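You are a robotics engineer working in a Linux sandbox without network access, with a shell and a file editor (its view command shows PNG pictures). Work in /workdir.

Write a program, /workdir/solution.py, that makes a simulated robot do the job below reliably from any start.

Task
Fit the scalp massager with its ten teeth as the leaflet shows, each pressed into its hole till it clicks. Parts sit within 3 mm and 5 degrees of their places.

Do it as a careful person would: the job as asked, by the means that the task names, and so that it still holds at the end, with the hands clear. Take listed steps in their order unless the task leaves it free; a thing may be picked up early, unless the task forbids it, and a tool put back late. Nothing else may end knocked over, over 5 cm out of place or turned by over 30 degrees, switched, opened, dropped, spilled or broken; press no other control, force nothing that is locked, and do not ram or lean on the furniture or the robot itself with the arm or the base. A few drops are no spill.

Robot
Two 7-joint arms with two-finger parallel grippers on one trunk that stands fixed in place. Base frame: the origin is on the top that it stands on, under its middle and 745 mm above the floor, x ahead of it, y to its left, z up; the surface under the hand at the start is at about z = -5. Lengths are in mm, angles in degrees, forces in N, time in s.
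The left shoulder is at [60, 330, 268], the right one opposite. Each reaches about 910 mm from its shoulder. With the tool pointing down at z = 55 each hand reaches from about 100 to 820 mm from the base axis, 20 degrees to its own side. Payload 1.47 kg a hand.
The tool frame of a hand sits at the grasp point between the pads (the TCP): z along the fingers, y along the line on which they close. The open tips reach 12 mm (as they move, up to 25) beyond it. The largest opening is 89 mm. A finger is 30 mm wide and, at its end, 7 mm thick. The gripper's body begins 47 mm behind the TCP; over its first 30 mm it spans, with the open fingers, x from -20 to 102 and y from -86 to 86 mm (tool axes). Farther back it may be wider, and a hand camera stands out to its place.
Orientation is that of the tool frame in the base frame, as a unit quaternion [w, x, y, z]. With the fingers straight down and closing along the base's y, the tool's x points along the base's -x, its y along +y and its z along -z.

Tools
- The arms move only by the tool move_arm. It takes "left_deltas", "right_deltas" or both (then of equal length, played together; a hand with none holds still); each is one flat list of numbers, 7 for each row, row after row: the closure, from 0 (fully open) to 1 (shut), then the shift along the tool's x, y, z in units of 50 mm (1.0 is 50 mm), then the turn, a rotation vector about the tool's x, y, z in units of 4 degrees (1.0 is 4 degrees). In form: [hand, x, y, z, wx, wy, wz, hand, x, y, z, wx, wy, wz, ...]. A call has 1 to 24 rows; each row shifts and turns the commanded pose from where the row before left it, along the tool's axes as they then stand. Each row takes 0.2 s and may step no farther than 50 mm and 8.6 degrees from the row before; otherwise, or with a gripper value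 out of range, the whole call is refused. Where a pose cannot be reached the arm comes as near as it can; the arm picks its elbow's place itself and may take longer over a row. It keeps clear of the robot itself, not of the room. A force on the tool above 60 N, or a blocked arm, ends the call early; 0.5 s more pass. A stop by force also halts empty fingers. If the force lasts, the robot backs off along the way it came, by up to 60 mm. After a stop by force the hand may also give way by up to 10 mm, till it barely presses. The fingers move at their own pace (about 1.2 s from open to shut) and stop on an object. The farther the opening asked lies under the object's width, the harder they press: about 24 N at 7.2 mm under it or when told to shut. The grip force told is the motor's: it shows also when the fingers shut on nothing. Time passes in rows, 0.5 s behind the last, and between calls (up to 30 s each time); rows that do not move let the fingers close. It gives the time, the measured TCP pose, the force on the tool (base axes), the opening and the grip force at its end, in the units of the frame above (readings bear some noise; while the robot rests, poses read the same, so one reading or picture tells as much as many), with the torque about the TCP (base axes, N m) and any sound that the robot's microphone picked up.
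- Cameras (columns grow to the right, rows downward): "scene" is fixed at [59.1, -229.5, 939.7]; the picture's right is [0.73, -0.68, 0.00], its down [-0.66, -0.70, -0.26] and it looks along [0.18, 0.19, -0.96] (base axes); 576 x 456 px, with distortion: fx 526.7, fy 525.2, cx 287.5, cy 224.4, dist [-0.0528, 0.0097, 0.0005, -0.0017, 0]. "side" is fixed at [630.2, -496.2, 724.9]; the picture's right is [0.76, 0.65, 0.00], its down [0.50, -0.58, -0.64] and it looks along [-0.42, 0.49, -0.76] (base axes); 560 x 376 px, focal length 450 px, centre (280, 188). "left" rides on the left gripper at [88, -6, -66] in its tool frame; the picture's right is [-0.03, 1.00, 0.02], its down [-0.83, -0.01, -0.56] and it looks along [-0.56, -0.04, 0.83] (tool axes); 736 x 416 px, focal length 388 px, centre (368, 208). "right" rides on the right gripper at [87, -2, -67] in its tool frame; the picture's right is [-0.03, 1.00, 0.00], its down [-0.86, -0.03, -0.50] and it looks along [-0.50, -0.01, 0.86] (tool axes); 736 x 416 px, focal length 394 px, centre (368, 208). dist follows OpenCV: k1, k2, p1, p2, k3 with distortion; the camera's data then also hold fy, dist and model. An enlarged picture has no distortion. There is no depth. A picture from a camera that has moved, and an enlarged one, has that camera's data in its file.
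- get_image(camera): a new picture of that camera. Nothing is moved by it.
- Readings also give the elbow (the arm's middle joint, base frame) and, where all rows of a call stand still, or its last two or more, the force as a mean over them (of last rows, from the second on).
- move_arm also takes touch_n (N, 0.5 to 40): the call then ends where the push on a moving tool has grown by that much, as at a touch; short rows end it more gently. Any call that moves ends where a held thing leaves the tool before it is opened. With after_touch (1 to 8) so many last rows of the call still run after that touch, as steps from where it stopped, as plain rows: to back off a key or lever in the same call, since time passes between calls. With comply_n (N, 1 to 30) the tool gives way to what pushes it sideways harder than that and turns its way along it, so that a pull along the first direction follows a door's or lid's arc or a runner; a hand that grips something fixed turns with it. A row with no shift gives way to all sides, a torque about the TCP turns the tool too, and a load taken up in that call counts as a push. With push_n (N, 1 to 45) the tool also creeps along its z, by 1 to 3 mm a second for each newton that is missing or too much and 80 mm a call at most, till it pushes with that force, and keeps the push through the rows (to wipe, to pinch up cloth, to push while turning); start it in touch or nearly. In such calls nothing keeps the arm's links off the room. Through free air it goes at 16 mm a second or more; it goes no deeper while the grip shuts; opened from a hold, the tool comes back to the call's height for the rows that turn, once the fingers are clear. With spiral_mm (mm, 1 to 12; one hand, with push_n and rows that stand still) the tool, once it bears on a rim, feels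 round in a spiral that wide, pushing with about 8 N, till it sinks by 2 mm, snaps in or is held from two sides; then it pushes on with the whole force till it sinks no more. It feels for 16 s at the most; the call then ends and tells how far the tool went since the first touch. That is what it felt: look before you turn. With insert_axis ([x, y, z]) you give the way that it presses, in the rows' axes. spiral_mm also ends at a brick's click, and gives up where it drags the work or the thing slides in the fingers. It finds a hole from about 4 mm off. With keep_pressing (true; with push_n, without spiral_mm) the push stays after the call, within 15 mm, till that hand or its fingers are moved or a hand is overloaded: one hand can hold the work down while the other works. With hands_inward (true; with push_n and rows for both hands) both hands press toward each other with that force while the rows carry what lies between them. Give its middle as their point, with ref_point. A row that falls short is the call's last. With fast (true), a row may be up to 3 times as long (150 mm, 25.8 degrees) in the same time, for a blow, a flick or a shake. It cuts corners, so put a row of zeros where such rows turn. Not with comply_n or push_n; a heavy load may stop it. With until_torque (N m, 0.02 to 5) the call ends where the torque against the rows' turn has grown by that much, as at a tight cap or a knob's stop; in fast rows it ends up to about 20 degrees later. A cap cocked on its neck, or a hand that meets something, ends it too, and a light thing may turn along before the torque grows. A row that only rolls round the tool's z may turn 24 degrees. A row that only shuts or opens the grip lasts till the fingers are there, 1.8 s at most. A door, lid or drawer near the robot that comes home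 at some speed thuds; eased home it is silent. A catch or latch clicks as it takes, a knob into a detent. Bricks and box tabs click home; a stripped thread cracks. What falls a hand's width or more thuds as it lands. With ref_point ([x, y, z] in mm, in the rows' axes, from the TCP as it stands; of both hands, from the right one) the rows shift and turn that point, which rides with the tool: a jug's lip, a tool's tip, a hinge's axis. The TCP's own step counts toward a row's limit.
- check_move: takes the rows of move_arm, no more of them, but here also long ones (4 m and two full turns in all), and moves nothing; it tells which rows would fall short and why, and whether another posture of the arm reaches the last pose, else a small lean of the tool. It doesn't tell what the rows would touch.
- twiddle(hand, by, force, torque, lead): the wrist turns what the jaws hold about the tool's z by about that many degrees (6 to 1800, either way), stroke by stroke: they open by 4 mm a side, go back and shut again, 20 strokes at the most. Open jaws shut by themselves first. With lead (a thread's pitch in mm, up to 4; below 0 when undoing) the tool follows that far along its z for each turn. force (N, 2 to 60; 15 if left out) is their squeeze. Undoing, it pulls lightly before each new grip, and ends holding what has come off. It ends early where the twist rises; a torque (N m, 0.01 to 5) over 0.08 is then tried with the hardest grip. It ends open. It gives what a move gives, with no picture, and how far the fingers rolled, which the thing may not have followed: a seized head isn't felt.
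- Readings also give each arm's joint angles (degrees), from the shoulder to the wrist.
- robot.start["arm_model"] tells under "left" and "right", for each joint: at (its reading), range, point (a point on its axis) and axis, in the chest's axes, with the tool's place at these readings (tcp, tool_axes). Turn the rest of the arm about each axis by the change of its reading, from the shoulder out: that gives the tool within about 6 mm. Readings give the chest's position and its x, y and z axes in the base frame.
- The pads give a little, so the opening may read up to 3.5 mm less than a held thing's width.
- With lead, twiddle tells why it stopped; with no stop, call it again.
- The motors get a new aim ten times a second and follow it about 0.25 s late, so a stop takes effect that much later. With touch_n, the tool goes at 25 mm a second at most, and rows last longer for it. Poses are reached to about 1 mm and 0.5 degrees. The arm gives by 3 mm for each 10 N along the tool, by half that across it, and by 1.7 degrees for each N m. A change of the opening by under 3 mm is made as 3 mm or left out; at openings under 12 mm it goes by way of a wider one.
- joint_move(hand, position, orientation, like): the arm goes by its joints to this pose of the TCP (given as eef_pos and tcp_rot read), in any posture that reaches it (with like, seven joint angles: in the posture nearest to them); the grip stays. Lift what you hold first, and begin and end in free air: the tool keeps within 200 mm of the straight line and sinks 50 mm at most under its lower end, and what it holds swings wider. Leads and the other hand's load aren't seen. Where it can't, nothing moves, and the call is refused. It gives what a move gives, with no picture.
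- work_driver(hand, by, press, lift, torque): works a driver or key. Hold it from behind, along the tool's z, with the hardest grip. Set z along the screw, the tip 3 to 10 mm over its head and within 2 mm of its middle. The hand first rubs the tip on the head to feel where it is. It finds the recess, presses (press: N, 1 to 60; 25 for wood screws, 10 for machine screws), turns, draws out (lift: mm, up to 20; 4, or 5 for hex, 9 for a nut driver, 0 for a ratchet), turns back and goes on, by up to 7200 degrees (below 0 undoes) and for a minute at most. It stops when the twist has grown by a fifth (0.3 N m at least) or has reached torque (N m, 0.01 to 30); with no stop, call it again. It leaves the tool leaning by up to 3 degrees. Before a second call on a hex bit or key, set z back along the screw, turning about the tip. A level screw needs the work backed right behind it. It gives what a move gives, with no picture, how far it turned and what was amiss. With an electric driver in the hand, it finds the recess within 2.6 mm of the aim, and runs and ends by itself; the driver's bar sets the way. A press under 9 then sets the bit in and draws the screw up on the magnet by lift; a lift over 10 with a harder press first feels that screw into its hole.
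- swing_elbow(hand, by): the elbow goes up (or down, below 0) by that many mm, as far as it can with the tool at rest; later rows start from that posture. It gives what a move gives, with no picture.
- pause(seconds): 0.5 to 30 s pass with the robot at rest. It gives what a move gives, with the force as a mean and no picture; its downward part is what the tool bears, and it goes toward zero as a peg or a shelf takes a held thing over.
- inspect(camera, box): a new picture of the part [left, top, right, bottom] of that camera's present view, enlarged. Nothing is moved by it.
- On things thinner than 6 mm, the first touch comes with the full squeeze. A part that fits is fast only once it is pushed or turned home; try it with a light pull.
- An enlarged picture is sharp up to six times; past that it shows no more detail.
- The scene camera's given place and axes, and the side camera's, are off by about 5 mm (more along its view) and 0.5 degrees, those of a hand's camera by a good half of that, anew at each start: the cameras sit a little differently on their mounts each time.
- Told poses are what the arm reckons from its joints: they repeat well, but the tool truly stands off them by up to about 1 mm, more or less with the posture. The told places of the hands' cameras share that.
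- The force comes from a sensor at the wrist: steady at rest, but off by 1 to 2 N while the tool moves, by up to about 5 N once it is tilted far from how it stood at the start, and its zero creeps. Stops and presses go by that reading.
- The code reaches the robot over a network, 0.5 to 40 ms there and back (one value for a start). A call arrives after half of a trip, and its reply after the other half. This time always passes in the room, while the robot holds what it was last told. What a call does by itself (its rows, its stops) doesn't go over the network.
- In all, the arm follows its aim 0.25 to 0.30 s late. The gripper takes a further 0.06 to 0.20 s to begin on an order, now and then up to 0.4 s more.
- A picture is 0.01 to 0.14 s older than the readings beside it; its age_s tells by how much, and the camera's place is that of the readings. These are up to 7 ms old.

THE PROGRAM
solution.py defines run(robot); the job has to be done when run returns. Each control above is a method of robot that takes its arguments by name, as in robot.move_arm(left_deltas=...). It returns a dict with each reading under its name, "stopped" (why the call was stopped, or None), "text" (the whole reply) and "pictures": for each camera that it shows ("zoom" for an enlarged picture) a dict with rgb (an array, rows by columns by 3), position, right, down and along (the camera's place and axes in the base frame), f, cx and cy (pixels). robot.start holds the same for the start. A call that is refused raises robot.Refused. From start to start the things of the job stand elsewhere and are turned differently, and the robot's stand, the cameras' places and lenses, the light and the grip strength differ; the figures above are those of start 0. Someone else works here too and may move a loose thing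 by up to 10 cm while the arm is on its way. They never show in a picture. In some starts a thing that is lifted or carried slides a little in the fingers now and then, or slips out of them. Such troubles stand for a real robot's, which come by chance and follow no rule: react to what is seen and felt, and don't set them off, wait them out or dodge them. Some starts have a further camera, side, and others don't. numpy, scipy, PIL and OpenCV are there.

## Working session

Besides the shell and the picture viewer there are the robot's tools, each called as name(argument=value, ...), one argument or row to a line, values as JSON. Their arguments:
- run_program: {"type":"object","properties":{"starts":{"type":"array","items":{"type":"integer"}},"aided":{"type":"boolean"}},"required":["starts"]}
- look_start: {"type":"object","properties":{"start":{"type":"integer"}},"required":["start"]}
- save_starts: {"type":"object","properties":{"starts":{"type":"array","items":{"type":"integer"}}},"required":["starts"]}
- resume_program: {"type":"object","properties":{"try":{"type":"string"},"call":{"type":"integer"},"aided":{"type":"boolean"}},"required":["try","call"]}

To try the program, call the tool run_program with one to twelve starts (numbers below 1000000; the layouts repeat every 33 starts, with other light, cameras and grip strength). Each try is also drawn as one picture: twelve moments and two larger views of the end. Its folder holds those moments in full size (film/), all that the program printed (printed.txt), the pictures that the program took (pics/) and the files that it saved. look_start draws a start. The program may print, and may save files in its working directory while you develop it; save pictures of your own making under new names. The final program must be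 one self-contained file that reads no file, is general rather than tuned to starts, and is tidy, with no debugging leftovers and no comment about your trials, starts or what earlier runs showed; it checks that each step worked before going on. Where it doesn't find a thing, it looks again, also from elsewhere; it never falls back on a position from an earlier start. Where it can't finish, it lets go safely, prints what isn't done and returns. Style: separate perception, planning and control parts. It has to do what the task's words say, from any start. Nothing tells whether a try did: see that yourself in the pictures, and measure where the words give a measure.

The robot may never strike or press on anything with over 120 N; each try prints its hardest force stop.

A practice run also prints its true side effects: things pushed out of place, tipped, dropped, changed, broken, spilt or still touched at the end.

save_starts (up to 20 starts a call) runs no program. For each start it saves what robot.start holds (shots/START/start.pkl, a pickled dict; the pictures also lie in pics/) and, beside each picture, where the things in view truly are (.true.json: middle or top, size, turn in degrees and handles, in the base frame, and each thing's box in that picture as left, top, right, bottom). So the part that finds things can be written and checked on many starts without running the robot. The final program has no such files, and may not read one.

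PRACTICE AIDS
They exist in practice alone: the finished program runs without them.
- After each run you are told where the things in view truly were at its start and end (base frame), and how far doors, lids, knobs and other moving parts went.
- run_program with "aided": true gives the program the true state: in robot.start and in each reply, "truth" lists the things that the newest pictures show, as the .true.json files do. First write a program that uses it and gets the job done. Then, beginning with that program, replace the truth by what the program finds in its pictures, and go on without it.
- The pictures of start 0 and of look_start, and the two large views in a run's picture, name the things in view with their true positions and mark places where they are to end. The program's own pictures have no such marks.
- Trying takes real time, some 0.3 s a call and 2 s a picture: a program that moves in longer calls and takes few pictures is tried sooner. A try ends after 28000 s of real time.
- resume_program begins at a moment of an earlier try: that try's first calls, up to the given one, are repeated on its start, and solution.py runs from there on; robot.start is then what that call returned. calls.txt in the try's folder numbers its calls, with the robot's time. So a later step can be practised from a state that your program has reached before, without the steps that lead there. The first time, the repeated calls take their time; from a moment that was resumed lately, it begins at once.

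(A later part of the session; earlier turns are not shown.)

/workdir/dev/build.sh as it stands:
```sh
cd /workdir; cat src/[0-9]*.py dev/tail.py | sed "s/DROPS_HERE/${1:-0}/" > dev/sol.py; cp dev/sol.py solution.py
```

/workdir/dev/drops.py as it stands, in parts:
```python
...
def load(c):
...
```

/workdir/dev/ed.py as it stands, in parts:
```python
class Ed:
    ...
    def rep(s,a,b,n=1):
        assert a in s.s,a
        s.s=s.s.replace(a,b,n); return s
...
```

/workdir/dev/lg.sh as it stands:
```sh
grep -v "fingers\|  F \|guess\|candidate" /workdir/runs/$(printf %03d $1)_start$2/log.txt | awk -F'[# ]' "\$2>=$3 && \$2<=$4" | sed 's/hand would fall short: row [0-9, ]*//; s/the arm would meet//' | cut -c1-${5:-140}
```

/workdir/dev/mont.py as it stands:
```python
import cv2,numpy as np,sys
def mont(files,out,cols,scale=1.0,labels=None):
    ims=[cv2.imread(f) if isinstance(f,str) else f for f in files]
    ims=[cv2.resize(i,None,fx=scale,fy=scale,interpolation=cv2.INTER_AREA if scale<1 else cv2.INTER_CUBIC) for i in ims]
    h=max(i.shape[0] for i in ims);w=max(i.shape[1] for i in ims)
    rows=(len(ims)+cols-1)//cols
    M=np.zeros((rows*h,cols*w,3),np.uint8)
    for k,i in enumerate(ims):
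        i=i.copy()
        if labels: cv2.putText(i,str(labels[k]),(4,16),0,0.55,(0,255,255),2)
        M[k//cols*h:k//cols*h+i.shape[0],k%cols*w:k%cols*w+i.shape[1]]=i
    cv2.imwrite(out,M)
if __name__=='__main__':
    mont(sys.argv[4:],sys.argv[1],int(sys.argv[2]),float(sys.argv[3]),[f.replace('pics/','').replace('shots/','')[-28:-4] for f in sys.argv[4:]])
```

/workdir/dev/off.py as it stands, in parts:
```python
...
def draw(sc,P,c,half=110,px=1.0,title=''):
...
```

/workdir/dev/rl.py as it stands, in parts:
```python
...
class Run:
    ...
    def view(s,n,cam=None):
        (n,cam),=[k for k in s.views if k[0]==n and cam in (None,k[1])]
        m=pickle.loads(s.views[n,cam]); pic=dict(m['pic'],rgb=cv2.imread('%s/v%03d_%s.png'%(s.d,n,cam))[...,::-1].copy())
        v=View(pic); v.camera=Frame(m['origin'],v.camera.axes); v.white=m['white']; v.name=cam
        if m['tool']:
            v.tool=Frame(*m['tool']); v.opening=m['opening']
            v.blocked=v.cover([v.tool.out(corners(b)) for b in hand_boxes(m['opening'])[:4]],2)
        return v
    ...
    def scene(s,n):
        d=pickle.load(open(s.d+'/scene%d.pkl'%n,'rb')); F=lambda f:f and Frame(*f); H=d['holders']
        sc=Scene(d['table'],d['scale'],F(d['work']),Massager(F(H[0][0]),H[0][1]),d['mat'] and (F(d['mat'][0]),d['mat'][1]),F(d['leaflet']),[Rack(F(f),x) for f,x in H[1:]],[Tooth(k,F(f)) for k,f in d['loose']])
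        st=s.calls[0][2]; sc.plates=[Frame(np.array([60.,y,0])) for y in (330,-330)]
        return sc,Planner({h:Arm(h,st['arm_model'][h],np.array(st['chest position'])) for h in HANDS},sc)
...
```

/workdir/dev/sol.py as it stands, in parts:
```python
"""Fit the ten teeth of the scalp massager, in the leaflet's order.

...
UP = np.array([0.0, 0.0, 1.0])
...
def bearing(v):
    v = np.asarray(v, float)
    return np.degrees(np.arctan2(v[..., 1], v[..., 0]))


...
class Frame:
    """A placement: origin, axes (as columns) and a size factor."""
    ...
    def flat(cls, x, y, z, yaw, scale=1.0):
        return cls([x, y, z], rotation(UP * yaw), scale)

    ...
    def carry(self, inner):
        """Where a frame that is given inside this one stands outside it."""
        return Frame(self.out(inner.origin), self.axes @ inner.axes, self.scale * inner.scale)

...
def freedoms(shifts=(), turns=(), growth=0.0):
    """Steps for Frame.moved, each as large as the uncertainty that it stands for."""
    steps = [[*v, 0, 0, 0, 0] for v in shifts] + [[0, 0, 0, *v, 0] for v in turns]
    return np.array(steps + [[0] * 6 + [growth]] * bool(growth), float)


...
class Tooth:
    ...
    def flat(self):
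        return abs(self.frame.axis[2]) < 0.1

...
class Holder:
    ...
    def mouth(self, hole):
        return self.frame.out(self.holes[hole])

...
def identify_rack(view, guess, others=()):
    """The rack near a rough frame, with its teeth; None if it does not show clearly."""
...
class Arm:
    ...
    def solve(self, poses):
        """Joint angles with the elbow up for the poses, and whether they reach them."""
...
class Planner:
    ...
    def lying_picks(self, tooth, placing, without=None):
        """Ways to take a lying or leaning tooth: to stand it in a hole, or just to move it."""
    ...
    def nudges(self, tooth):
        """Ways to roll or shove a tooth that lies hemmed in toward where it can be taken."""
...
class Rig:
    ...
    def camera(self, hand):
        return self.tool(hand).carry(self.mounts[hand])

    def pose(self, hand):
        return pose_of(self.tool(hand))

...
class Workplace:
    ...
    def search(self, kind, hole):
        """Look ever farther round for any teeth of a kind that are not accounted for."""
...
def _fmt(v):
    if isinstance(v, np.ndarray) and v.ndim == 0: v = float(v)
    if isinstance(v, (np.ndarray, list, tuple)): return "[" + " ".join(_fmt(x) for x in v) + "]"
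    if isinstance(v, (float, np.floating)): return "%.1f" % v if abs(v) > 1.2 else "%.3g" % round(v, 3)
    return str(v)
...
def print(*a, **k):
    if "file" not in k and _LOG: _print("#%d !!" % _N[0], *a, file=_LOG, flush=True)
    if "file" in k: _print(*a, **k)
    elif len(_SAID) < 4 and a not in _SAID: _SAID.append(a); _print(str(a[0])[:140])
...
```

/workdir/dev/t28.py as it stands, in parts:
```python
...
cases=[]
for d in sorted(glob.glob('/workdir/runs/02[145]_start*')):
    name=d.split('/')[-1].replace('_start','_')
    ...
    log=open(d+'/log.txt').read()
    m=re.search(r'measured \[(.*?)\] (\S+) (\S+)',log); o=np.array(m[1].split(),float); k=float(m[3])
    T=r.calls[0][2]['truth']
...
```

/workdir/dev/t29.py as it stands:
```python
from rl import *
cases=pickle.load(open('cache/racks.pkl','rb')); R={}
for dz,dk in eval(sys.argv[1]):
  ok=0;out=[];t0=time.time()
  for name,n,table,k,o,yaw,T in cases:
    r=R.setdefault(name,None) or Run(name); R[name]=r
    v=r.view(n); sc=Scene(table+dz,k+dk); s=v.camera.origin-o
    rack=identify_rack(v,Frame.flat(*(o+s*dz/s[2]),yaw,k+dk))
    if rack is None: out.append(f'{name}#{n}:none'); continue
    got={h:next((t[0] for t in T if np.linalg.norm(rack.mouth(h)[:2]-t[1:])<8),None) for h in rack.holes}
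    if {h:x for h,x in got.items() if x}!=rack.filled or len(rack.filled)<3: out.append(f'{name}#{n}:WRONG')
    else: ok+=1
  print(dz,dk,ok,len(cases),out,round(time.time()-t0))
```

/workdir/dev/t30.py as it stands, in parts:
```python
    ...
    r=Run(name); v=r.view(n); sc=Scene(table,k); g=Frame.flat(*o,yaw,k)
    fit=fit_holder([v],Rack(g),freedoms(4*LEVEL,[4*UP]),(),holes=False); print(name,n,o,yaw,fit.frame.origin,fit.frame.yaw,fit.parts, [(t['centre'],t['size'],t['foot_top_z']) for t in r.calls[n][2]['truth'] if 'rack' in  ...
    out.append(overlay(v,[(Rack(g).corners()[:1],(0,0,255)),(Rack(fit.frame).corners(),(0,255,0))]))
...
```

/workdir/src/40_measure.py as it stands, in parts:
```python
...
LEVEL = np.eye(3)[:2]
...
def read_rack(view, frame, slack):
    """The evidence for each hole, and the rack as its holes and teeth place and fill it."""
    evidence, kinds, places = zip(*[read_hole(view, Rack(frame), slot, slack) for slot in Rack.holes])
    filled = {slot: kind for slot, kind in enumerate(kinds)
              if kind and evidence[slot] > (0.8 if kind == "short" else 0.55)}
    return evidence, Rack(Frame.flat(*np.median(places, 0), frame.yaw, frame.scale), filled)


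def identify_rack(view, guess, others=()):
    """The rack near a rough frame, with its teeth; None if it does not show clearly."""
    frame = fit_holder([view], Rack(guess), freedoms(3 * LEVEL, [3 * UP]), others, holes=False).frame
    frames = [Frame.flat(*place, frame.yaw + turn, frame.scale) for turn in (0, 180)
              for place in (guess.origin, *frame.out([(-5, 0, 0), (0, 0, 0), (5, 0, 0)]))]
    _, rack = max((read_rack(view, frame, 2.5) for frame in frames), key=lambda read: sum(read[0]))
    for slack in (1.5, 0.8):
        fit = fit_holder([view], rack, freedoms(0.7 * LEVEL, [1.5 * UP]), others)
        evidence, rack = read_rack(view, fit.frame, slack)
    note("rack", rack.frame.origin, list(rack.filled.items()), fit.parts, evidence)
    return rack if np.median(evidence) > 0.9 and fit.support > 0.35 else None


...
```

```bash
cd /workdir/dev && cat > t31.py <<'E'
from rl import *
cases=pickle.load(open('cache/racks.pkl','rb'))
sol.note=lambda *a: print(*[sol._fmt(x) for x in a])
for name,n,table,k,o,yaw,T in cases:
    if f'{name}#{n}' not in sys.argv[1:]: continue
    v=Run(name).view(n); s=v.camera.origin-o
    for dz in (0,3): identify_rack(v,Frame.flat(*(o+s*dz/s[2]),yaw,k))
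E
python3 t31.py 021_19#18 021_21#26 024_24#25 025_47#20 025_45#18;  sh lg.sh 25 50 124 168 | grep -v felt; cd ../runs; for d in 02[145]_start*; do echo -n "$d: "; grep " depth " $d/log.txt | awk '{if($3<4.5) printf "%s:%s ",$1,$3}'; echo; done | grep "#"
```

```text
rack [224.9 -108.8 9.5] [[0 long] [1 medium] [2 medium] [3 long] [4 long]] [0.884 0.682] [1.5 1.5 1.5 1.5 1.5]
rack [225.2 -107.5 12.5] [[1 medium] [2 medium] [4 long]] [0.53 0.396] [0.515 1.4 1.5 0.502 1.4]
rack [258.3 310.3 13.4] [[0 long] [1 long] [2 medium] [3 long] [4 medium]] [0.777 0.842] [1.5 1.5 1.5 1.5 1.5]
rack [259.3 308.9 16.4] [[1 long] [2 medium] [3 long] [4 medium]] [0.484 0.564] [0.542 1.4 1.5 1.4 1.5]
rack [218.5 -370.8 16.0] [[0 medium] [1 medium] [2 long] [3 long] [4 long]] [0.724 0.813] [1.5 1.5 1.5 1.5 1.5]
rack [219.5 -370.1 19.0] [[0 medium] [1 medium] [2 long] [4 long]] [0.578 0.53] [0.841 1.4 1.5 0.503 1.4]
rack [309.9 -298.4 13.6] [[0 long] [1 medium] [2 medium] [3 medium] [4 long]] [0.538 0.538] [1.5 1.5 1.5 1.5 1.5]
rack [309.9 -297.2 16.6] [[0 long] [1 medium] [2 medium] [4 long]] [0.419 0.381] [1.5 1.5 1.5 0.508 0.563]
rack [270.0 -120.5 16.4] [[1 long] [2 medium] [4 long]] [0.442 0.882 0.615] [1.3 1.5 1.4 1.2 1.5]
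rack [269.5 -120.6 19.4] [[1 long] [4 long]] [0.397 0.479 0.361] [1.2 1.3 0.507 1.18 0.57]
#124 option Option right 0.76 [207.0 88.1 46.3 139.2 20.2 23.7] None  
#127 held [2.5 0.518 47.8] [1.06 1.2 3.2] [-0.365 -1.9 0.213] 0.778 118
#128 sight [far 3] [189.9 102.1 12.9] [-0.96 -0.683 -0.755] [0.366 0.894] 284
#130 held [2.4 0.574 48.0] [-0.135 0.056 0.15] [0.194 -0.038 -0.108] 0.767 130
#131 sight [far 3] [190.1 102.3 12.7] [0.252 0.234 -0.194] [0.381 0.89] 275
#134 depth 0.904 [0.31 -0.444]
#137 held [2.4 0.7 48.0] [0.057 0.126 0.002] [-0.058 0.055 0.032] 0.76 129
#138 sight [far 3] [189.9 102.4 12.7] [-0.184 0.032 0.02] [0.416 0.889] 271
#141 depth 1.3 [1.3 -0.433]
#144 held [3.5 0.901 49.4] [1.04 0.202 1.4] [-0.207 0.1 0.115] 0.777 129
#145 sight [far 3] [190.3 102.8 12.6] [0.356 0.425 -0.108] [0.375 0.896] 268
#148 depth 0.394 [-0.07 0.138]
#151 held [3.5 1.04 49.3] [0.068 0.138 -0.051] [-0.234 0.06 0.131] 0.804 128
#152 sight [far 3] [190.3 103.1 12.7] [-0.024 0.313 0.111] [0.339 0.891] 271
#155 depth 0.675 [0.546 -0.326]
#158 held [3.8 1.12 49.2] [0.252 0.081 -0.166] [-0.113 0.144 0.062] 0.793 129
#159 sight [far 3] [189.7 103.1 12.8] [-0.588 -0.01 0.044] [0.375 0.892] 274
#162 depth -0.052 [0.096 0.084]
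#165 held [3.9 1.14 49.0] [0.147 0.017 -0.132] [-0.051 0.1 0.028] 0.798 129
#166 sight [far 3] [189.6 102.8 12.9] [-0.061 -0.285 0.074] [0.386 0.887] 274
#168 depth 6.8 [0.466 -0.181]
021_start20: #55:-0.317 
021_start4: #296:0.298 
021_start50: #140:2.5 
024_start16: #335:0.138 #420:1.3 #427:1.4 #434:-0.055 #489:0.923 #496:1.3 #503:0.24 #549:1.8 
024_start29: #356:0.968 
024_start31: #288:0.989 
024_start33: #155:2.9 
025_start37: #478:-1.14 #485:-0.669 #492:-1.5 #507:1.7 
025_start41: #116:0.807 
025_start45: #384:-0.351 #391:-0.351 #398:-0.129 #434:-0.663 #441:-0.932 #448:-0.329 #455:-0.287 #462:0.064 #469:0.328 
025_start47: #108:-1.5 #124:-1.8 #131:-1.4 #138:-1.6 #326:0.623 #409:0.723 #416:0.746 #423:0.399 #430:-0.442 #437:-0.263 
025_start50: #134:0.904 #141:1.3 #148:0.394 #155:0.675 #162:-0.052 
```

```bash
cd /workdir/dev && python3 - <<'E'
from ed import Ed
with Ed('40_measure.py') as e:
    e.rep('else 0.55)','else 0.45)')
    e.rep('freedoms(0.7 * LEVEL, [1.5 * UP]), others)','freedoms(0.7 * np.eye(3), [1.5 * UP]), others)')
E
sh build.sh; python3 t29.py "[(0,0),(3,0)]" > t29.out & cat ../src/60_rig.py; wait; cat t29.out
```

```text
# ======================================================================
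# Control: the arms, grippers and cameras
# ======================================================================

HANDS = ("left", "right")


class Setback(Exception):
    """A step did not work; the job looks again and tries anew."""


class Rig:
    """The robot's controls in terms of poses, with the newest readings."""

    def __init__(self, robot):
        self.robot, self.reading = robot, robot.start
        self.closure = {hand: float(np.clip(1 - self.opening(hand) / FULL_OPENING, 0, 1))
                        for hand in HANDS}
        self.lenses = {name: View(picture) for name, picture in robot.start["pictures"].items()}
        self.mounts = {hand: self.tool(hand).relative(self.lenses[hand].camera) for hand in HANDS}
        self.mount_errors = {hand: [] for hand in HANDS}
        self.whites = {}
        self.clicks = 0

    # ---- readings

    def tool(self, hand):
        w, x, y, z = self.reading[hand + "_tcp_rot"]
        return Frame(self.reading[hand + "_eef_pos"], Rotation.from_quat([x, y, z, w]).as_matrix())

    def camera(self, hand):
        return self.tool(hand).carry(self.mounts[hand])

    def pose(self, hand):
        return pose_of(self.tool(hand))

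    def joints(self, hand):
        return np.array(self.reading[hand + "_joint angles"], float)

    def opening(self, hand):
        return float(self.reading[hand + "_grip_width"])

    def force(self, hand):
        return np.array(self.reading[hand + "_contact_force"], float)

    def call(self, control, **arguments):
        """Use one of the robot's controls, counting the clicks that are heard."""
        try:
            reply = getattr(self.robot, control)(**arguments)
        except self.robot.Refused as refusal:
            raise Setback(f"{control} was refused ({refusal})") from refusal
        sound = str(reply.get("heard", ""))
        self.clicks += "snap" in sound or "click" in sound
        return reply

    # ---- cameras

    def view(self, camera, picture, whole):
        """A picture as a view: colour cast and mounting error removed, fingers masked."""
        view = View(picture)
        if camera in HANDS:
            view.tool = view.camera.carry(self.mounts[camera].relative(Frame(np.zeros(3))))
            errors = self.mount_errors[camera]
            if whole and self.opening(camera) > FULL_OPENING - 0.5:
                fit = fit_fingers(view)
                errors.append((fit.support, view.tool.into(fit.frame.origin)))
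                note("fingers", camera, *errors[-1])
            if errors:
                best = max(support for support, _ in errors)
                error = np.median([e for support, e in errors if support > best - 0.1], 0)
                view.camera = Frame(view.camera.origin - view.tool.axes @ error, view.camera.axes)
            fingers = [view.tool.out(corners(box)) for box in hand_boxes(self.opening(camera))[:4]]
            view.blocked = view.cover(fingers, 2)
        if whole:
            self.whites.setdefault(camera, []).append(white_balance(view))
        view.white = np.median(self.whites[camera][-3:], 0)
        return view

    def picture(self, camera):
        reply = self.call("get_image", camera=camera)
        return self.view(camera, reply["pictures"][camera], True)

    def close_up(self, camera, points, margin):
        """An enlarged picture of the points with a margin (mm); None if out of sight."""
        lens = self.lenses[camera]
        if camera in HANDS:
            lens.camera = self.camera(camera)
        pixels = lens.project(points)
        border = margin * lens.pixels_per_mm(np.mean(points, 0))
        low = np.clip(pixels.min(0) - border, 0, lens.size)
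        high = np.clip(pixels.max(0) + border, 0, lens.size)
        if np.any(high - low < 4):
            return None
        size = lens.size * np.clip(np.max((high - low) / lens.size), 1 / 5.5, 1)
        low = np.clip((low + high - size) / 2, 0, lens.size - size)
        reply = self.call("inspect", camera=camera, box=[int(v) for v in (*low, *low + size)])
        return self.view(camera, reply["pictures"]["zoom"], False)

    # ---- moves

    def rows(self, hand, path):
        """Rows that lead along a path whose first pose is the present one."""
        axes = pose_axes(path)
        shifts = (np.diff(path[:, :3], axis=0)[:, None] @ axes[:-1])[:, 0]
        turns = Rotation.from_matrix(np.swapaxes(axes[:-1], 1, 2) @ axes[1:]).as_rotvec(degrees=True)
        return np.c_[np.full(len(shifts), self.closure[hand]), shifts / 50, turns / 4]

    def still(self, hand, count=1):
        return np.tile([self.closure[hand], 0, 0, 0, 0, 0, 0], (count, 1))

    def play(self, hand, rows, **options):
        """Run rows; gives the reason if they were stopped."""
        for first in range(0, len(rows), 24):
            deltas = {hand + "_deltas": [float(v) for v in rows[first:first + 24].ravel()]}
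            self.reading = self.call("move_arm", **deltas, **options)
            if self.reading["stopped"]:
                return self.reading["stopped"]
        return None

    def in_reach(self, hand, path):
        spacing = 1.0
        while len(thinned(path, 60 * spacing, 20 * spacing)) > 25:
            spacing *= 1.25
        rows = self.rows(hand, thinned(path, 60 * spacing, 20 * spacing))
        reply = self.call("check_move", **{hand + "_deltas": [float(v) for v in rows.ravel()]})
        return "fall short" not in reply["text"]

    def follow(self, hand, path, gently=False):
        """Travel through free air; gently goes slowly enough to stop at a touch."""
        path = thinned(path, 10, 2) if gently else thinned(path, 42, 8.2)
        stopped = self.play(hand, np.vstack([self.rows(hand, path), self.still(hand)]),
                            **({"touch_n": 8.0} if gently else {}))
        if stopped:
            raise Setback(f"the {hand} arm was stopped on its way ({stopped})")
        if np.linalg.norm(self.tool(hand).origin - path[-1, :3]) > (5 if gently else 12):
            raise Setback(f"the {hand} arm fell short of its goal")

    def raise_elbow(self, hand, by):
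        self.reading = self.call("swing_elbow", hand=hand, by=float(max(by, 0) + 10))

    def take_posture(self, hand, joints):
        """Change the arm's posture; the tool ends where it is now."""
        self.reading = self.call("joint_move", hand=hand, like=[float(v) for v in joints],
                                 position=[float(v) for v in self.reading[hand + "_eef_pos"]],
                                 orientation=[float(v) for v in self.reading[hand + "_tcp_rot"]])

    def shift(self, hand, by, spacing=10.0, **options):
        """Shift the commanded pose, also under load; gives the reason of a stop."""
        start = self.pose(hand)
        path = line_of_poses(start, start + np.r_[by, 0, 0, 0], spacing, 4)
        return self.play(hand, self.rows(hand, path), **options)

    def lower(self, hand, goal, force, spacing=1.0):
        """Line up over a point and sink gently to it; True if something is met before."""
        start = self.pose(hand)
        way = start[2] - goal[2]
        if way <= 0:
            return False
        over = start + np.r_[0.7 * (goal[:2] - start[:2]), -min(way, 0.5), 0, 0, 0]
        down = line_of_poses(over, raised(over, goal[2] - over[2]), max(spacing, way / 22.5), 4)
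        return bool(self.play(hand, self.rows(hand, np.vstack([start, down])), touch_n=force))

    def feel_down(self, hand, goal, expected, force, spacing=1.0):
        """Like lower, but a touch above the expected height counts only if it repeats."""
        for attempt in range(4):
            before = self.pose(hand)
            if not self.lower(hand, goal, force, spacing):
                return False
            *place, height = self.pose(hand)[:3]
            note("felt", height - expected, self.force(hand))
            if height < expected or (attempt > 0 and height > before[2] - 0.7):
                break
            goal, force = np.r_[place, goal[2]], max(force, 4.0)
        return True

    def set_opening(self, hand, opening):
        closure = float(np.clip(1 - opening / FULL_OPENING, 0, 1))
        if abs(closure - self.closure[hand]) > 0.005:
            self.closure[hand] = closure
            self.play(hand, self.still(hand))


def thinned(path, spacing, turn):
    """As few of a path's poses as keep its corners and the steps within the limits."""
    moves = np.diff(path, axis=0)
    path = path[np.r_[True, np.linalg.norm(moves, axis=1) > 1e-6]] if len(path) > 2 else path
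    moves = np.diff(path, axis=0)
    kept = [0]
    for i in range(1, len(path) - 1):
        ahead = path[i + 1] - path[kept[-1]]
        if (np.linalg.norm(ahead[:3]) > spacing or abs(ahead[3]) + np.linalg.norm(ahead[4:]) > turn
                or unit(moves[i - 1]) @ unit(moves[i]) < 0.8):
            kept.append(i)
    return path[kept + [len(path) - 1]]


0 0 63 65 ['024_31#37:none', '025_47#39:none'] 93
3 0 62 65 ['024_31#37:none', '025_47#39:none', '025_47#43:none'] 93
```

```bash
cd /workdir/dev && f(){ sh lg.sh $1 $2 $3 $4 | grep -v "felt\|posture\|park" | cut -c1-125; echo; }; f 24 16 408 452; f 25 47 398 456; f 25 45 424 470
```

```text
#408 grip 8.6 9.3 [0.1 0 0.4] [0.337 0.562 -0.536]
#409 option Option right 1.4 [270.3 278.1 64.7 -97.0 0.08 0.082] None  
#413 held [-5.7 -0.965 60.9] [-0.014 -0.91 -0.669] [1.4 0.089 0.002] 0.843 115
#414 sight [far 1] [269.9 273.0 9.5] [0.349 0.418 0.293] [0.828 0.848 0.794] 179
#416 held [-5.5 -0.816 60.7] [0.204 0.149 -0.217] [-0.082 0.188 0.004] 0.855 111
#417 sight [far 1] [269.8 272.9 9.2] [-0.084 -0.039 -0.242] [0.82 0.892 0.763] 134
#420 depth 1.3 [-0.335 -0.182]
#423 held [-5.5 -0.635 60.7] [0.001 0.181 0.007] [-0.197 0.03 0.001] 0.821 111
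#424 sight [far 1] [269.8 272.9 9.2] [0.026 -0.055 -0.019] [0.807 0.877 0.712] 140
#427 depth 1.4 [0.008 0.046]
#430 held [-5.6 -0.475 60.7] [-0.064 0.16 0.042] [-0.214 -0.017 0.001] 0.855 113
#431 sight [far 1] [269.8 273.1 8.9] [0.046 0.209 -0.262] [0.813 0.912 0.731] 133
#434 depth -0.055 [-0.21 0.298]
#437 held [-5.6 -0.32 60.8] [-0.041 0.155 0.02] [-0.21 -0.004 0.001] 0.847 113
#438 sight [far 1] [269.8 272.8 9.1] [-0.064 -0.263 0.176] [0.78 0.929 0.752] 134
#440 depth 7.3 [0.582 0.134]
#442 option Option right 1.3 [269.8 272.8 76.2 255.0 0 0] 0  
#452 sight [far 1] [270.1 273.7 9.5] [0.329 0.904 0.427] [0.694 0.873 0.686] 168

#398 option Option right 0.738 [351.9 86.7 60.0 107.0 29.7 9.5] None  
#402 held [5.2 -0.138 53.9] [-0.019 0.239 -0.296] [-0.242 0.079 0.147] 0.721 129
#403 sight [far 4] [345.4 111.1 17.8] [0.409 1.9 0.354] [0.324 0.879 0.782] 254
#405 held [5.4 0.057 53.8] [0.177 0.195 -0.149] [-0.348 0.11 0.212] 0.709 132
#406 sight [far 4] [345.7 111.9 17.8] [0.253 0.847 -0.034] [0.251 0.898 0.776] 181
#409 depth 0.723 [-0.1 -0.201]
#412 held [5.5 0.182 53.7] [0.097 0.125 -0.054] [-0.141 0.065 0.086] 0.757 131
#413 sight [far 4] [345.5 112.3 18.1] [-0.152 0.369 0.244] [0.269 0.89 0.784] 180
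#416 depth 0.746 [0.001 -0.314]
#419 held [5.5 0.193 53.7] [0.072 0.011 -0.048] [-0.031 0.062 0.018] 0.773 131
#420 sight [far 4] [345.7 111.9 17.9] [0.127 -0.427 -0.119] [0.236 0.886 0.765] 185
#423 depth 0.399 [-0.593 -0.213]
#426 held [5.5 0.244 53.7] [-0.001 0.051 -0.009] [-0.007 0.029 0.004] 0.717 125
#427 sight [far 4] [345.4 112.0 17.8] [-0.233 0.092 -0.121] [0.251 0.887 0.772] 179
#430 depth -0.442 [-0.007 -0.197]
#433 held [5.5 0.003 53.7] [-0.012 -0.241 0.047] [0.226 0.003 -0.138] 0.693 127
#434 sight [far 4] [345.6 112.2 18.0] [0.137 0.22 0.148] [0.274 0.885 0.78] 179
#437 depth -0.263 [-0.269 0.015]
#440 held [5.6 0.403 53.6] [0.062 0.4 -0.108] [-0.354 0.073 0.216] 0.742 123
#441 sight [far 4] [345.4 112.0 17.9] [-0.168 -0.203 -0.054] [0.258 0.885 0.759] 183
#443 depth 6.9 [-0.488 0.472]
#445 option Option right 0.178 [345.4 112.0 80.4 165.0 0 0] 0  
#449 sight [far 4] [344.3 109.4 17.9] [-1.06 -2.6 -0.051] [0.336 0.817 0.634] 318
#451 top True [0.166 0.183 2.3]
#456   heard snap

#427 held [-14.1 0.016 70.3] [-0.039 0.199 -0.086] [-0.16 -0.027 -0.066] 0.572 99
#428 sight [far 1] [269.1 -8.5 14.6] [0.076 -0.947 -0.135] [0.48 0.629 0.718] 155
#430 held [-14.1 -0.177 70.2] [0.026 0.006 -0.118] [0.023 0.038 0.01] 0.514 98
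#431 sight [far 1] [269.0 -8.2 14.8] [-0.051 0.241 0.236] [0.474 0.672 0.682] 138
#434 depth -0.663 [0.434 -0.176]
#437 held [-14.3 0.04 70.2] [-0.233 0.223 -0.138] [-0.181 -0.124 -0.075] 0.526 99
#438 sight [far 1] [269.0 -8.4 14.7] [-0.011 -0.221 -0.069] [0.487 0.656 0.699] 142
#441 depth -0.932 [0.545 -0.056]
#444 held [-14.0 0.268 70.2] [0.098 0.451 -0.123] [-0.376 0.092 -0.155] 0.516 99
#445 sight [far 1] [269.0 -8.5 14.8] [-0.008 -0.005 0.004] [0.468 0.679 0.72] 141
#448 depth -0.329 [0.452 0.249]
#451 held [-14.2 0.363 70.1] [-0.098 0.546 -0.219] [-0.509 -0.024 -0.21] 0.531 100
#452 sight [far 1] [268.9 -8.3 14.8] [-0.092 0.114 0.041] [0.483 0.653 0.695] 140
#455 depth -0.287 [0.244 -0.064]
#458 held [-14.1 0.309 70.1] [0.036 0.492 -0.227] [-0.437 0.085 -0.18] 0.53 99
#459 sight [far 1] [268.9 -8.3 14.9] [-0.045 0.052 0.151] [0.48 0.665 0.699] 139
#462 depth 0.064 [0.389 0.584]
#465 held [-14.0 0.49 70.2] [0.054 0.673 -0.187] [-0.532 0.085 -0.219] 0.536 99
#466 sight [far 1] [268.8 -8.3 15.0] [-0.025 -0.03 0.064] [0.467 0.673 0.683] 139
#469 depth 0.328 [0.414 -0.386]
#470 !! At hole 1 of the far row: the peg did not find its hole.
#470 option Option left 1.8 [386.2 97.6 40.9 240.0 -35.6 19.5] None  
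```

```bash
cd /workdir/dev && cat > t32.py <<'E'
from rl import *
import re
for d in sorted(glob.glob('/workdir/runs/02[145]_start*')):
    name=d.split('/')[-1].replace('_start','_')
    try: r=Run(name)
    except Exception: continue
    log=open(d+'/log.txt').read()
    m=re.search(r'measured \[(.*?)\] (\S+) (\S+)',log); o=np.array(m[1].split(),float); k=float(m[3])
    T=[t for c in r.calls[:14] for t in c[2].get('truth') or [] if 'massager' in t['name']][0]
    mat=[t for c in r.calls[:14] for t in c[2].get('truth') or [] if 'mat' in t['name']][0]
    tops=[float(x) for x in re.findall(r'top True \[\S+ \S+ (\S+)\]',log)]
    dep=np.array([float(x) for x in re.findall(r' depth (\S+)',log)])
    sz=[float(x) for x in re.findall(r'sight \[\w+ \d\] \[\S+ \S+ (\S+)\]',log)]
    print(name,'k err %+.1f%%'%(100*(k/(T['size'][0]/210.5)-1)),'z err %+.1f'%(o[2]-T['foot_top_z'][1]),'sight z %+.1f'%(np.median(sz or [0])-T['foot_top_z'][1]),'top %.1f'%np.median(tops or [0]),'depth %.1f'%np.median(dep[dep>4.5]) if len(dep) else '','miss',(dep<4.5).sum())
E
python3 t32.py 2>/dev/null
```

```text
021_16 k err +0.1% z err +0.0 sight z -9.0 top 0.0  miss 0
021_18 k err +0.6% z err -0.9 sight z -0.2 top 1.5 depth 8.4 miss 0
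021_19 k err +0.4% z err +0.4 sight z +0.6 top 0.8 depth 7.8 miss 0
021_20 k err +0.4% z err -1.6 sight z -0.7 top 1.2 depth 8.3 miss 1
021_21 k err +1.3% z err -2.6 sight z -1.7 top 2.6 depth 7.6 miss 0
021_23 k err +0.7% z err +0.0 sight z -0.1 top 1.7 depth 7.4 miss 0
021_4 k err +0.1% z err -0.1 sight z +0.1 top 1.1 depth 7.7 miss 1
021_50 k err +0.4% z err -0.4 sight z +0.4 top 2.1 depth 8.6 miss 1
024_16 k err +0.3% z err -0.4 sight z -0.1 top 1.4 depth 7.3 miss 8
024_17 k err +0.3% z err -1.5 sight z -0.6 top 1.6 depth 8.1 miss 0
024_24 k err +0.8% z err +0.0 sight z +0.0 top 1.7 depth 7.6 miss 0
024_25 k err -0.1% z err +0.1 sight z +0.8 top 0.9 depth 8.6 miss 0
024_26 k err +0.6% z err +0.2 sight z +0.8 top 0.7 depth 8.6 miss 0
024_28 k err +0.8% z err -0.9 sight z -0.5 top 1.4 depth 7.9 miss 0
024_29 k err +1.1% z err -2.5 sight z -2.2 top 3.0 depth 7.0 miss 1
024_30 k err +0.5% z err -0.2 sight z +0.6 top 1.0 depth 8.5 miss 0
024_31 k err +0.8% z err -0.8 sight z -0.4 top 1.8 depth 6.9 miss 1
024_32 k err +0.1% z err -0.2 sight z +0.7 top 0.6 depth 9.1 miss 0
024_33 k err +0.8% z err -0.3 sight z -0.3 top 1.8 depth 7.8 miss 1
024_50 k err +0.3% z err -0.4 sight z +0.5 top 1.9 depth 8.5 miss 0
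025_35 k err +0.2% z err -2.0 sight z -0.7 top 1.2 depth 7.8 miss 0
025_37 k err -0.2% z err +0.6 sight z +0.9 top 0.3 depth 8.2 miss 4
025_39 k err -0.1% z err +0.6 sight z -0.1 top 1.0 depth 8.0 miss 0
025_41 k err +0.5% z err -0.2 sight z -0.6 top 1.9 depth 8.1 miss 1
025_45 k err +1.4% z err -1.3 sight z -1.4 top 2.1 depth 8.0 miss 9
025_47 k err +1.2% z err -1.6 sight z -1.1 top 2.2 depth 7.5 miss 10
025_50 k err +0.5% z err -0.3 sight z -1.3 top 2.7 depth 7.8 miss 5
025_58 k err -0.1% z err +0.9 sight z +1.2 top 0.6 depth 8.5 miss 0
```

```bash
cd /workdir/dev && ls ../runs/025_start50/scene* ../runs/025_start41/scene*; grep " check " ../runs/025_start50/log.txt | sed 's/#[0-9]* *check//' | sed 's/row [0-9, ]*//' | cut -c1-110 | sort | uniq -c | sort -rn | head -5; sh lg.sh 25 50 350 532 | grep -v "posture\|felt\|park\|elbow\|held\|sight\|confirm.* 0\.[0-5][0-9]* [0-9]*\]$\|Nudge left" | cut -c1-130 | head -30; cat t25.py; cat t5.py; grep -n "def hand_boxes" -B12 -A22 ../src/10_models.py
```

```text
../runs/025_start41/scene214.pkl
../runs/025_start41/scene327.pkl
../runs/025_start41/scene352.pkl
../runs/025_start41/scene361.pkl
../runs/025_start41/scene370.pkl
../runs/025_start41/scene546.pkl
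../runs/025_start41/scene570.pkl
../runs/025_start41/scene594.pkl
../runs/025_start41/scene618.pkl
../runs/025_start41/scene642.pkl
../runs/025_start41/scene666.pkl
../runs/025_start41/scene690.pkl
../runs/025_start41/scene714.pkl
../runs/025_start41/scene738.pkl
../runs/025_start41/scene762.pkl
../runs/025_start50/scene255.pkl
../runs/025_start50/scene350.pkl
../runs/025_start50/scene380.pkl
../runs/025_start50/scene410.pkl
../runs/025_start50/scene440.pkl
../runs/025_start50/scene470.pkl
../runs/025_start50/scene500.pkl
../runs/025_start50/scene530.pkl
     14  left hand would fall short: (row 8: the arm would meet the robot's body; short by 47.0 mm and 14.0 degrees; a
     14  left hand would fall short: (row 7: the arm would meet the robot's body; short by 9.0 mm and 3.0 degrees; ano
     14  left hand would fall short: (row 7: the arm would meet the robot's body; short by 40.0 mm and 8.0 degrees; an
     14  left hand would fall short: (row 10: the arm would meet the robot's body; short by 38.0 mm and 0.0 degrees; a
      7  left hand would fall short: (row 9: the arm would meet the robot's body; short by 39.0 mm and 0.0 degrees; an
#350 stuck 
#350 !! At hole 3 of the near row: no short tooth is in reach.
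#380 stuck 
#380 !! At hole 3 of the near row: no short tooth is in reach.
#410 stuck 
#410 !! At hole 3 of the near row: no short tooth is in reach.
#440 stuck 
#440 !! At hole 3 of the near row: no short tooth is in reach.
#470 stuck 
#470 !! At hole 3 of the near row: no short tooth is in reach.
#500 stuck 
#500 !! At hole 3 of the near row: no short tooth is in reach.
#530 stuck 
#530 !! At hole 3 of the near row: no short tooth is in reach.
#530 !! Giving up: hole 3 of the near row could not be fitted.
#532 !! Not done: short tooth in hole 3 of the near row; medium tooth in hole 2 of the far row; medium tooth in hole 4 of the far 
#532 real 625.2 cpu 128.3
from rl import *
r=Run('24_50'); sc,P=r.scene(145)
t=sc.loose[0]
for o in sorted(P.lying_picks(t,P.any_sequel)+P.nudges(t),key=lambda o:o.cost)[:12]: print(type(o).__name__,o.hand,round(o.cost,1),o.pose,getattr(o,'stroke',''))
sc,P,st=scene_of(25)
for z in (22,30,47,80,120,200): print(P.arms['right'].solve(np.array([[186.8,-118,z,105,19.4,5]]))[0])
from off import *
def d(p): return '%s%.1f %s'%(p.hand[0],p.cost,(('UP' if p.upright else 'mv')+'%d'%p.opening) if isinstance(p,Pick) else ('roll' if p.lift<0 else 'shove')+'%.0f'%np.linalg.norm(p.stroke*p.follows))
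def seq(sc,P,i):
    o=[]; f=sc.racks[0].frame; fl=dict(sc.racks[0].filled)
    for k in range(6):
        tooth=sc.loose[i]
        ops=P.lying_picks(tooth,lambda h:P.insertion_cost(h,sc.massager,('far',3)))
        if min([99]+[p.cost for p in ops])>6.5: ops+=P.nudges(tooth)
        if min([99]+[p.cost for p in ops])>10 and 'DRAG' not in str(o): ops+=P.drags(tooth)
        if min([99]+[p.cost for p in ops])>12: ops+=P.clearings(tooth)
        if not ops: o.append('STUCK'); break
        p=min(ops,key=lambda p:p.cost); o.append(d(p))
        if isinstance(p,Drag): o[-1]+=' DRAG%s'%p.stroke[:2]; sc.racks[0].frame=Frame(p.stroke).carry(sc.racks[0].frame); continue
        if p.tooth is not tooth:
            o[-1]='CLEAR'; r=sc.racks[0]; del r.filled[min(r.filled,key=lambda h:np.linalg.norm(r.seated(h).middle-p.tooth.middle))]; continue
        if isinstance(p,Pick): break
        sc.loose[i]=sc.lying(tooth.kind,tooth.middle+p.stroke*p.follows,bearing(tooth.frame.axis))
    sc.racks[0].frame=f; sc.racks[0].filled=fl
    return o
if __name__=='__main__':
  for s in map(int,sys.argv[1:]):
    sc,P,st=scene_of(s)
    for i,t0 in enumerate(list(sc.loose)):
      out=[];t=time.time()
      for flip in (0,180):
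        sc.loose[i]=sc.lying('short',t0.middle,bearing(t0.frame.axis)+flip)
        out.append(' > '.join(seq(sc,P,i)))
      sc.loose[i]=t0
      if '>' in str(out) or 'STUCK' in str(out): print(s,t0.middle[:2],out,'%.0fs'%(time.time()-t),flush=True)
62-                  (-14.8, 1.2), (-16, 4)]
63-        solids.append(np.vstack([np.c_[ring + inset * inward, np.full(len(ring), z)]
64-                                 for z, inset in levels]))
65-    return solids
66-
67-
68-def tip_reach(opening):
69-    """How far the finger tips stand beyond the TCP; they swing on 55 mm links."""
70-    sideways = opening / 2 - 8.9
71-    return math.sqrt(55.0 ** 2 - sideways ** 2) - 30.1
72-
73-
74:def hand_boxes(opening):
75-    """Boxes round the hand in the tool frame; the first four are the fingers."""
76-    tip, half, wide = tip_reach(opening), opening / 2, FINGER_HALF_WIDTH
77-    boxes = []
78-    for thick, low, high in ((FINGER_THICKNESS, tip - 18, tip), (12.5, tip - 50, tip - 18)):
79-        boxes += [((-wide, half, low), (wide, half + thick, high)),
80-                  ((-wide, -half - thick, low), (wide, -half, high))]
81-    knuckle, body = half + 36, 51 + 0.4 * opening
82-    return np.array(boxes + [
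83-        ((-20, -knuckle, -50), (20, knuckle, tip - 47)), ((-20, -body, -105), (20, body, -47)),
84-        ((-39, -52, -150), (39, 52, -68)), ((-45, -45, -200), (45, 45, -150)),
85-        ((70, -22, -92), (106, 22, -47)), ((35, -12, -112), (90, 12, -66))])
86-
87-
88-@dataclass(eq=False)
89-class Tooth:
90-    kind: str
91-    frame: Frame
92-
93-    @property
94-    def length(self):
95-        return TOOTH_LENGTH[self.kind] * self.frame.scale
96-
```

```bash
cd /workdir/dev && cat > t33.py <<'E'
from rl import *
r=Run('25_50'); sc,P=r.scene(255)
t=sc.loose[0]; print(t.middle,bearing(t.frame.axis)); rk=max(sc.racks,key=lambda r:r.frame.origin[1]); print(rk.frame.origin,rk.frame.yaw,rk.filled)
def show(title):
    print(title); ops=sorted(P.lying_picks(t,P.any_sequel)+P.nudges(t),key=lambda o:o.cost); seen=set()
    for o in ops:
        key=(type(o).__name__,o.hand,getattr(o,'lift',0))
        if key in seen: continue
        seen.add(key); print('  ',key,round(o.cost,1),o.pose,getattr(o,'stroke',''),P.arms[o.hand].solve(o.pose[None])[0][0])
show('as is')
f=dict(rk.filled)
for n in (2,3,5):
    rk.filled=dict(sorted(f.items(),key=lambda a:np.linalg.norm(rk.mouth(a[0])-t.middle))[n:]); show('cleared %d'%n)
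rk.filled=f; f0=rk.frame
for d in ((-32,-39,0),(-20,-45,0),(-10,-35,0)):
    rk.frame=Frame(np.array(d,float)).carry(f0); show(str(d))
rk.frame=f0
cv2.imwrite('m.png',np.hstack([draw(sc,P,t.middle+[40,-40,0],170,2),draw(*Run('25_41').scene(546),np.array([176,303,0]),170,2)]))
E
python3 t33.py; python3 - <<'E'
import pickle
c=pickle.load(open('/workdir/runs/025_start50/calls.pkl','rb'))[0]
for i in range(200,226,3): print(i,len(c[i][1].get('left_deltas',[]))//7,c[i][2]['text'][:330])
E
```

```text
[145.3 344.   -0.8] -102.1286446611604
[245.4 299.8  11.8] -11.60360820987165 {0: 'medium', 1: 'long', 2: 'long', 3: 'medium', 4: 'long'}
as is
   ('Nudge', 'left', -1.2) 13.9 [156.6 349.9  24.4 -34.1 -43.   29.2] [15.6 -3.4  0. ] [-39.5   5.4  -0.  162.5  14.3  63.6  93.8]
cleared 2
   ('Nudge', 'left', -1.2) 13.9 [156.6 349.9  24.4 -34.1 -43.   29.2] [15.6 -3.4  0. ] [-39.5   5.4  -0.  162.5  14.3  63.6  93.8]
cleared 3
   ('Nudge', 'left', -1.2) 14.3 [156.6 349.9  24.4 145.9 -43.   29.2] [15.6 -3.4  0. ] [-39.5   5.5  -0.  162.5  14.3  63.6 -86.3]
   ('Nudge', 'left', 1.2) 18.1 [161.5 379.   18.6  77.9   6.3  29.3] [  8.9 -64.4   0. ] [ -8.9 -16.7   0.1 176.3 -13.6  49.5 -99.5]
   ('Nudge', 'right', 1.2) 19.0 [ 161.5  379.    18.6 -102.1    6.3   29.3] [  8.9 -64.4   0. ] [ 72.7  74.6   0.3  36.9  30.9  73.9 -15.2]
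cleared 5
   ('Nudge', 'left', -1.2) 14.3 [156.6 349.9  24.4 145.9 -43.   29.2] [15.6 -3.4  0. ] [-39.5   5.5  -0.  162.5  14.3  63.6 -86.3]
   ('Nudge', 'left', 1.2) 16.3 [161.5 379.   18.6  77.9   6.3  29.3] [  5.5 -39.6   0. ] [ -8.9 -16.7   0.1 176.3 -13.6  49.5 -99.5]
   ('Nudge', 'right', 1.2) 17.1 [ 161.5  379.    18.6 -102.1    6.3   29.3] [  5.5 -39.6   0. ] [ 72.7  74.6   0.3  36.9  30.9  73.9 -15.2]
(-32, -39, 0)
   ('Nudge', 'left', -1.2) 13.0 [156.6 349.9  24.4 145.9 -43.   29.2] [15.6 -3.4  0. ] [-39.5   5.5  -0.  162.5  14.3  63.6 -86.3]
   ('Nudge', 'left', 1.2) 19.1 [ 161.5  379.    18.6 -102.1    6.3   29.3] [  5.5 -39.6   0. ] [ -8.9 -16.8   0.1 176.4 -13.6  49.5  80.5]
   ('Nudge', 'right', 1.2) 20.0 [ 161.5  379.    18.6 -102.1    6.3   29.3] [  5.5 -39.6   0. ] [ 72.7  74.6   0.3  36.9  30.9  73.9 -15.2]
(-20, -45, 0)
   ('Nudge', 'left', -1.2) 13.0 [156.6 349.9  24.4 145.9 -43.   29.2] [15.6 -3.4  0. ] [-39.5   5.5  -0.  162.5  14.3  63.6 -86.3]
(-10, -35, 0)
   ('Nudge', 'left', -1.2) 13.0 [156.6 349.9  24.4 145.9 -43.   29.2] [15.6 -3.4  0. ] [-39.5   5.5  -0.  162.5  14.3  63.6 -86.3]
200 1 time: 315.2
left_eef_pos: [300.6, 309.6, 104.6]
left_tcp_rot: [0.003, 0.995, 0.0, -0.105]
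left_contact_force: [0.2, -0.1, 0.2]
left_mean force: [0.29, -0.04, 0.23]
left_wrist_torque: [0.01, 0.02, 0.0]
left_grip_width: 0.0
left_grasp_force: 22.2
left_joint angles: [-16.9, -26.2, 21.9, 160.7, 12.3, 56.6, -5.9]
left_elbow: [-15.9, 
203 14 left hand would fall short: row 14 (row 14: the arm would meet the robot's body; short by 41.0 mm and 0.0 degrees; another posture of the arm reaches the last pose)
206 7 left hand would fall short: row 7 (row 7: the arm would meet the robot's body; short by 29.0 mm and 0.0 degrees; another posture of the arm reaches the last pose)
209 23 left hand would fall short: row 23 (row 23: the arm would meet the robot's body; short by 34.0 mm and 0.0 degrees; no clear posture reaches the last pose from here; it does with the tool turned by [-15.0, 3.0, 0.0] degrees about the base axes)
212 12 left hand would fall short: row 12 (row 12: the arm would meet the robot's body; short by 39.0 mm and 0.0 degrees; another posture of the arm reaches the last pose)
215 7 left hand would fall short: row 7 (row 7: the arm would meet the robot's body; short by 26.0 mm and 0.0 degrees; another posture of the arm reaches the last pose)
218 23 left hand would fall short: row 23 (row 23: the arm would meet the robot's body; short by 31.0 mm and 0.0 degrees; another posture of the arm reaches the last pose)
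221 12 left hand would fall short: row 12 (row 12: the arm would meet the robot's body; short by 38.0 mm and 0.0 degrees; another posture of the arm reaches the last pose)
224 14 left hand would fall short: row 14 (row 14: the arm would meet the robot's body; short by 41.0 mm and 0.0 degrees; another posture of the arm reaches the last pose)
```

View /workdir/dev/m.png

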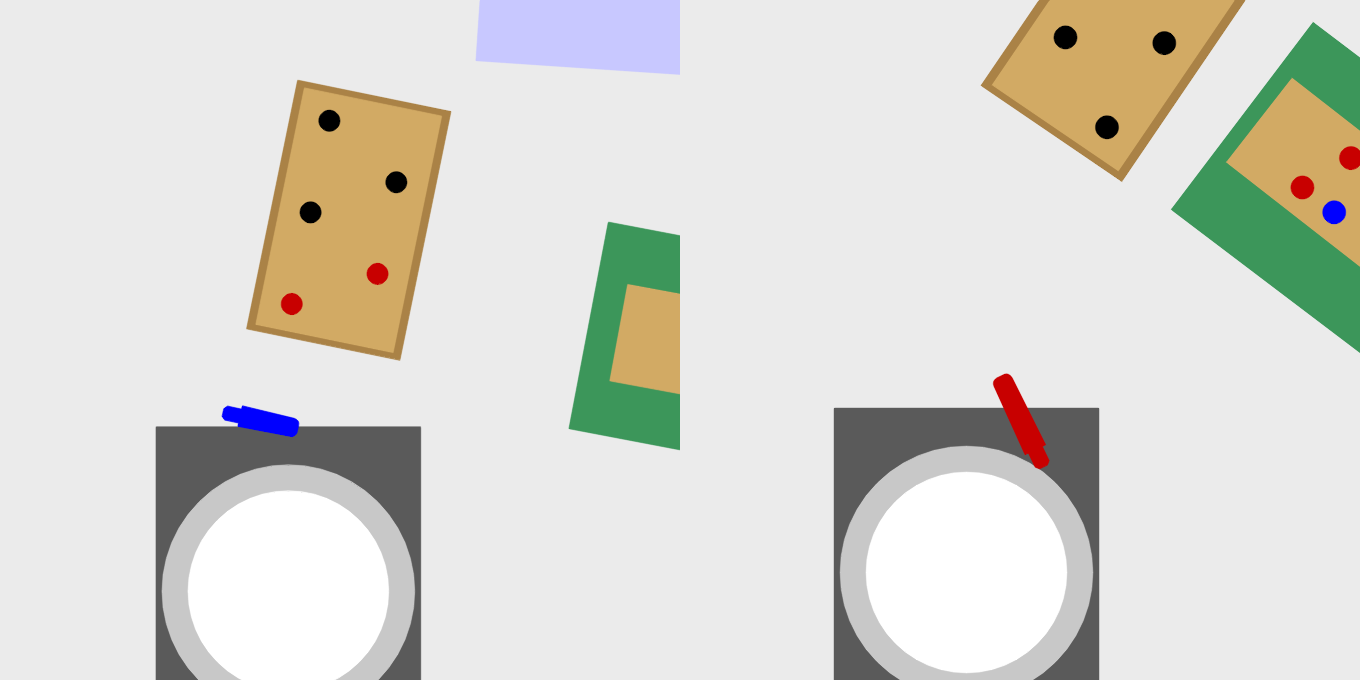

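```bash
cd /workdir/runs && for d in 02[145]_start*; do echo -n "$d: "; grep " held " $d/log.txt | awk '{if($(NF-1)<0.62) printf "%s:%s ",$1,$(NF-1)}'; echo; done | grep "#" | cut -c1-200; grep -c "not where it was" 0*/log.txt | grep -v ":0"; cd ../dev; sh lg.sh 25 45 366 424 | grep -v "felt\|posture" | cut -c1-150
```

```text
024_start17: #522:0.41 
024_start24: #230:0.335 #299:0.554 #379:0.531 
024_start25: #351:0.502 #386:0.524 #421:0.557 
024_start26: #212:0.602 
024_start28: #263:0.575 #425:0.467 
024_start32: #178:0.55 #315:0.54 #389:0.515 
024_start33: #59:0.512 #62:0.607 #158:0.603 #256:0.54 #380:0.594 
025_start37: #474:0.4 #481:0.461 #488:0.387 #495:0.441 #761:0.519 
025_start45: #387:0.448 #394:0.373 #401:0.591 #406:0.527 #409:0.471 #414:0.615 #417:0.372 #427:0.572 #430:0.514 #437:0.526 #444:0.516 #451:0.531 #458:0.53 #465:0.536 #651:0.576 
025_start47: #111:0.255 #117:0.459 #120:0.421 #127:0.428 #134:0.382 #141:0.445 #146:0.39 #149:0.346 #319:0.58 
025_start58: #655:0.587 #742:0.618 #777:0.571 
011_start1/log.txt:1
012_start0/log.txt:7
018_start18/log.txt:1
018_start19/log.txt:1
024_start31/log.txt:1
025_start37/log.txt:2
#367 sight 4 [271.3 90.9 13.3] [-0.895 0.589 0.537] [0.936 0.779 0.646] 144
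#370 grip 9.6 10.5 [-0.1 0.2 0.1] [-0.282 -0.223 -0.146]
#371 option Option left 0.529 [267.1 -3.2 75.9 97.8 0.014 0.256] None  
#375 held [5.3 -0.079 67.6] [-0.063 0.001 -0.563] [-0.254 0.106 0.001] 0.829 124
#376 sight [far 1] [269.0 -8.3 14.7] [1.3 0.171 0.199] [0.891 0.831 0.557] 124
#378 held [5.1 -0.078 67.7] [-0.152 0 0.073] [-0.011 -0.049 0] 0.756 122
#379 sight [far 1] [268.6 -8.4 14.9] [-0.327 -0.11 0.25] [0.859 0.953 0.648] 97
#381 DROP long [268.6 -8.4 44.1]
#384 depth -0.351 [0.243 -0.312]
#387 held [1.9 -0.218 68.3] [-3.2 -0.14 0.63] [0.224 -3.9 0] 0.448 112
#388 sight [far 1] [268.6 -8.4 15.1] [0.005 0.044 0.2] [0.873 0.939 0.64] 96
#391 depth -0.351 [0.438 -0.457]
#394 held [5.4 0.2 68.1] [0.243 0.278 0.365] [-0.084 0.096 0] 0.373 119
#395 sight [far 1] [268.7 -8.4 15.3] [0.081 0.039 0.122] [0.901 0.973 0.607] 95
#398 depth -0.129 [0.857 -0.196]
#401 held [36.2 -0.934 57.0] [31.1 -0.856 -10.7] [0.575 41.3 -0.01] 0.591 53
#402 sight [far 1] [269.5 -8.2 15.4] [0.8 0.147 0.157] [0.956 0.988 0.55] 95
#403 !! At hole 1 of the far row: the left arm fell short of its goal.
#403 option Option left 0.342 [270.1 -3.2 76.3 82.7 0.103 -0.026] None  
#406 held [-26.7 -0.198 56.4] [-31.8 -0.119 -11.2] [0.41 -43.0 0.009] 0.527 67
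#407 sight [far 1] [269.7 -8.1 15.1] [0.198 0.1 -0.291] [0.744 0.662 0.56] 114
#409 held [2.3 1.11 73.6] [-2.8 1.19 5.9] [-0.802 -3.7 0.002] 0.471 116
#410 sight [far 1] [269.1 -7.7 14.9] [-0.621 0.409 -0.201] [0.806 0.544 0.679] 102
#411 !! At hole 1 of the far row: the left arm was stopped on its way (stopped in row 3 (left hand): the force on the tool changed by as muc
#411 option Option left 0.368 [267.1 -3.1 75.8 112.8 0.102 0.029] None  
#414 held [-12.1 0.573 71.8] [-17.2 0.652 4.1] [-0.646 -19.7 0.006] 0.615 91
#415 sight [far 1] [269.5 -7.6 14.7] [0.435 0.127 -0.283] [0.885 0.727 0.623] 147
#417 held [2.3 0.756 67.9] [-2.8 0.834 0.206] [-0.31 -3.5 0.001] 0.372 115
#418 sight [far 1] [269.0 -7.5 14.7] [-0.548 0.047 0.066] [0.793 0.75 0.648] 134
#419 !! At hole 1 of the far row: the left arm was stopped on its way (stopped in row 3 (left hand): the force on the tool changed by as muc
#419 option Option left 1.8 [269.7 -12.5 75.6 -82.6 -0.106 -0.001] None  
#423 held [-14.1 -0.183 70.4] [-19.2 -0.105 2.7] [0.148 -22.5 0.005] 0.667 81
#423 option Option left 0.856 [279.9 0.882 78.3 37.4 -13.5 17.9] None  
```

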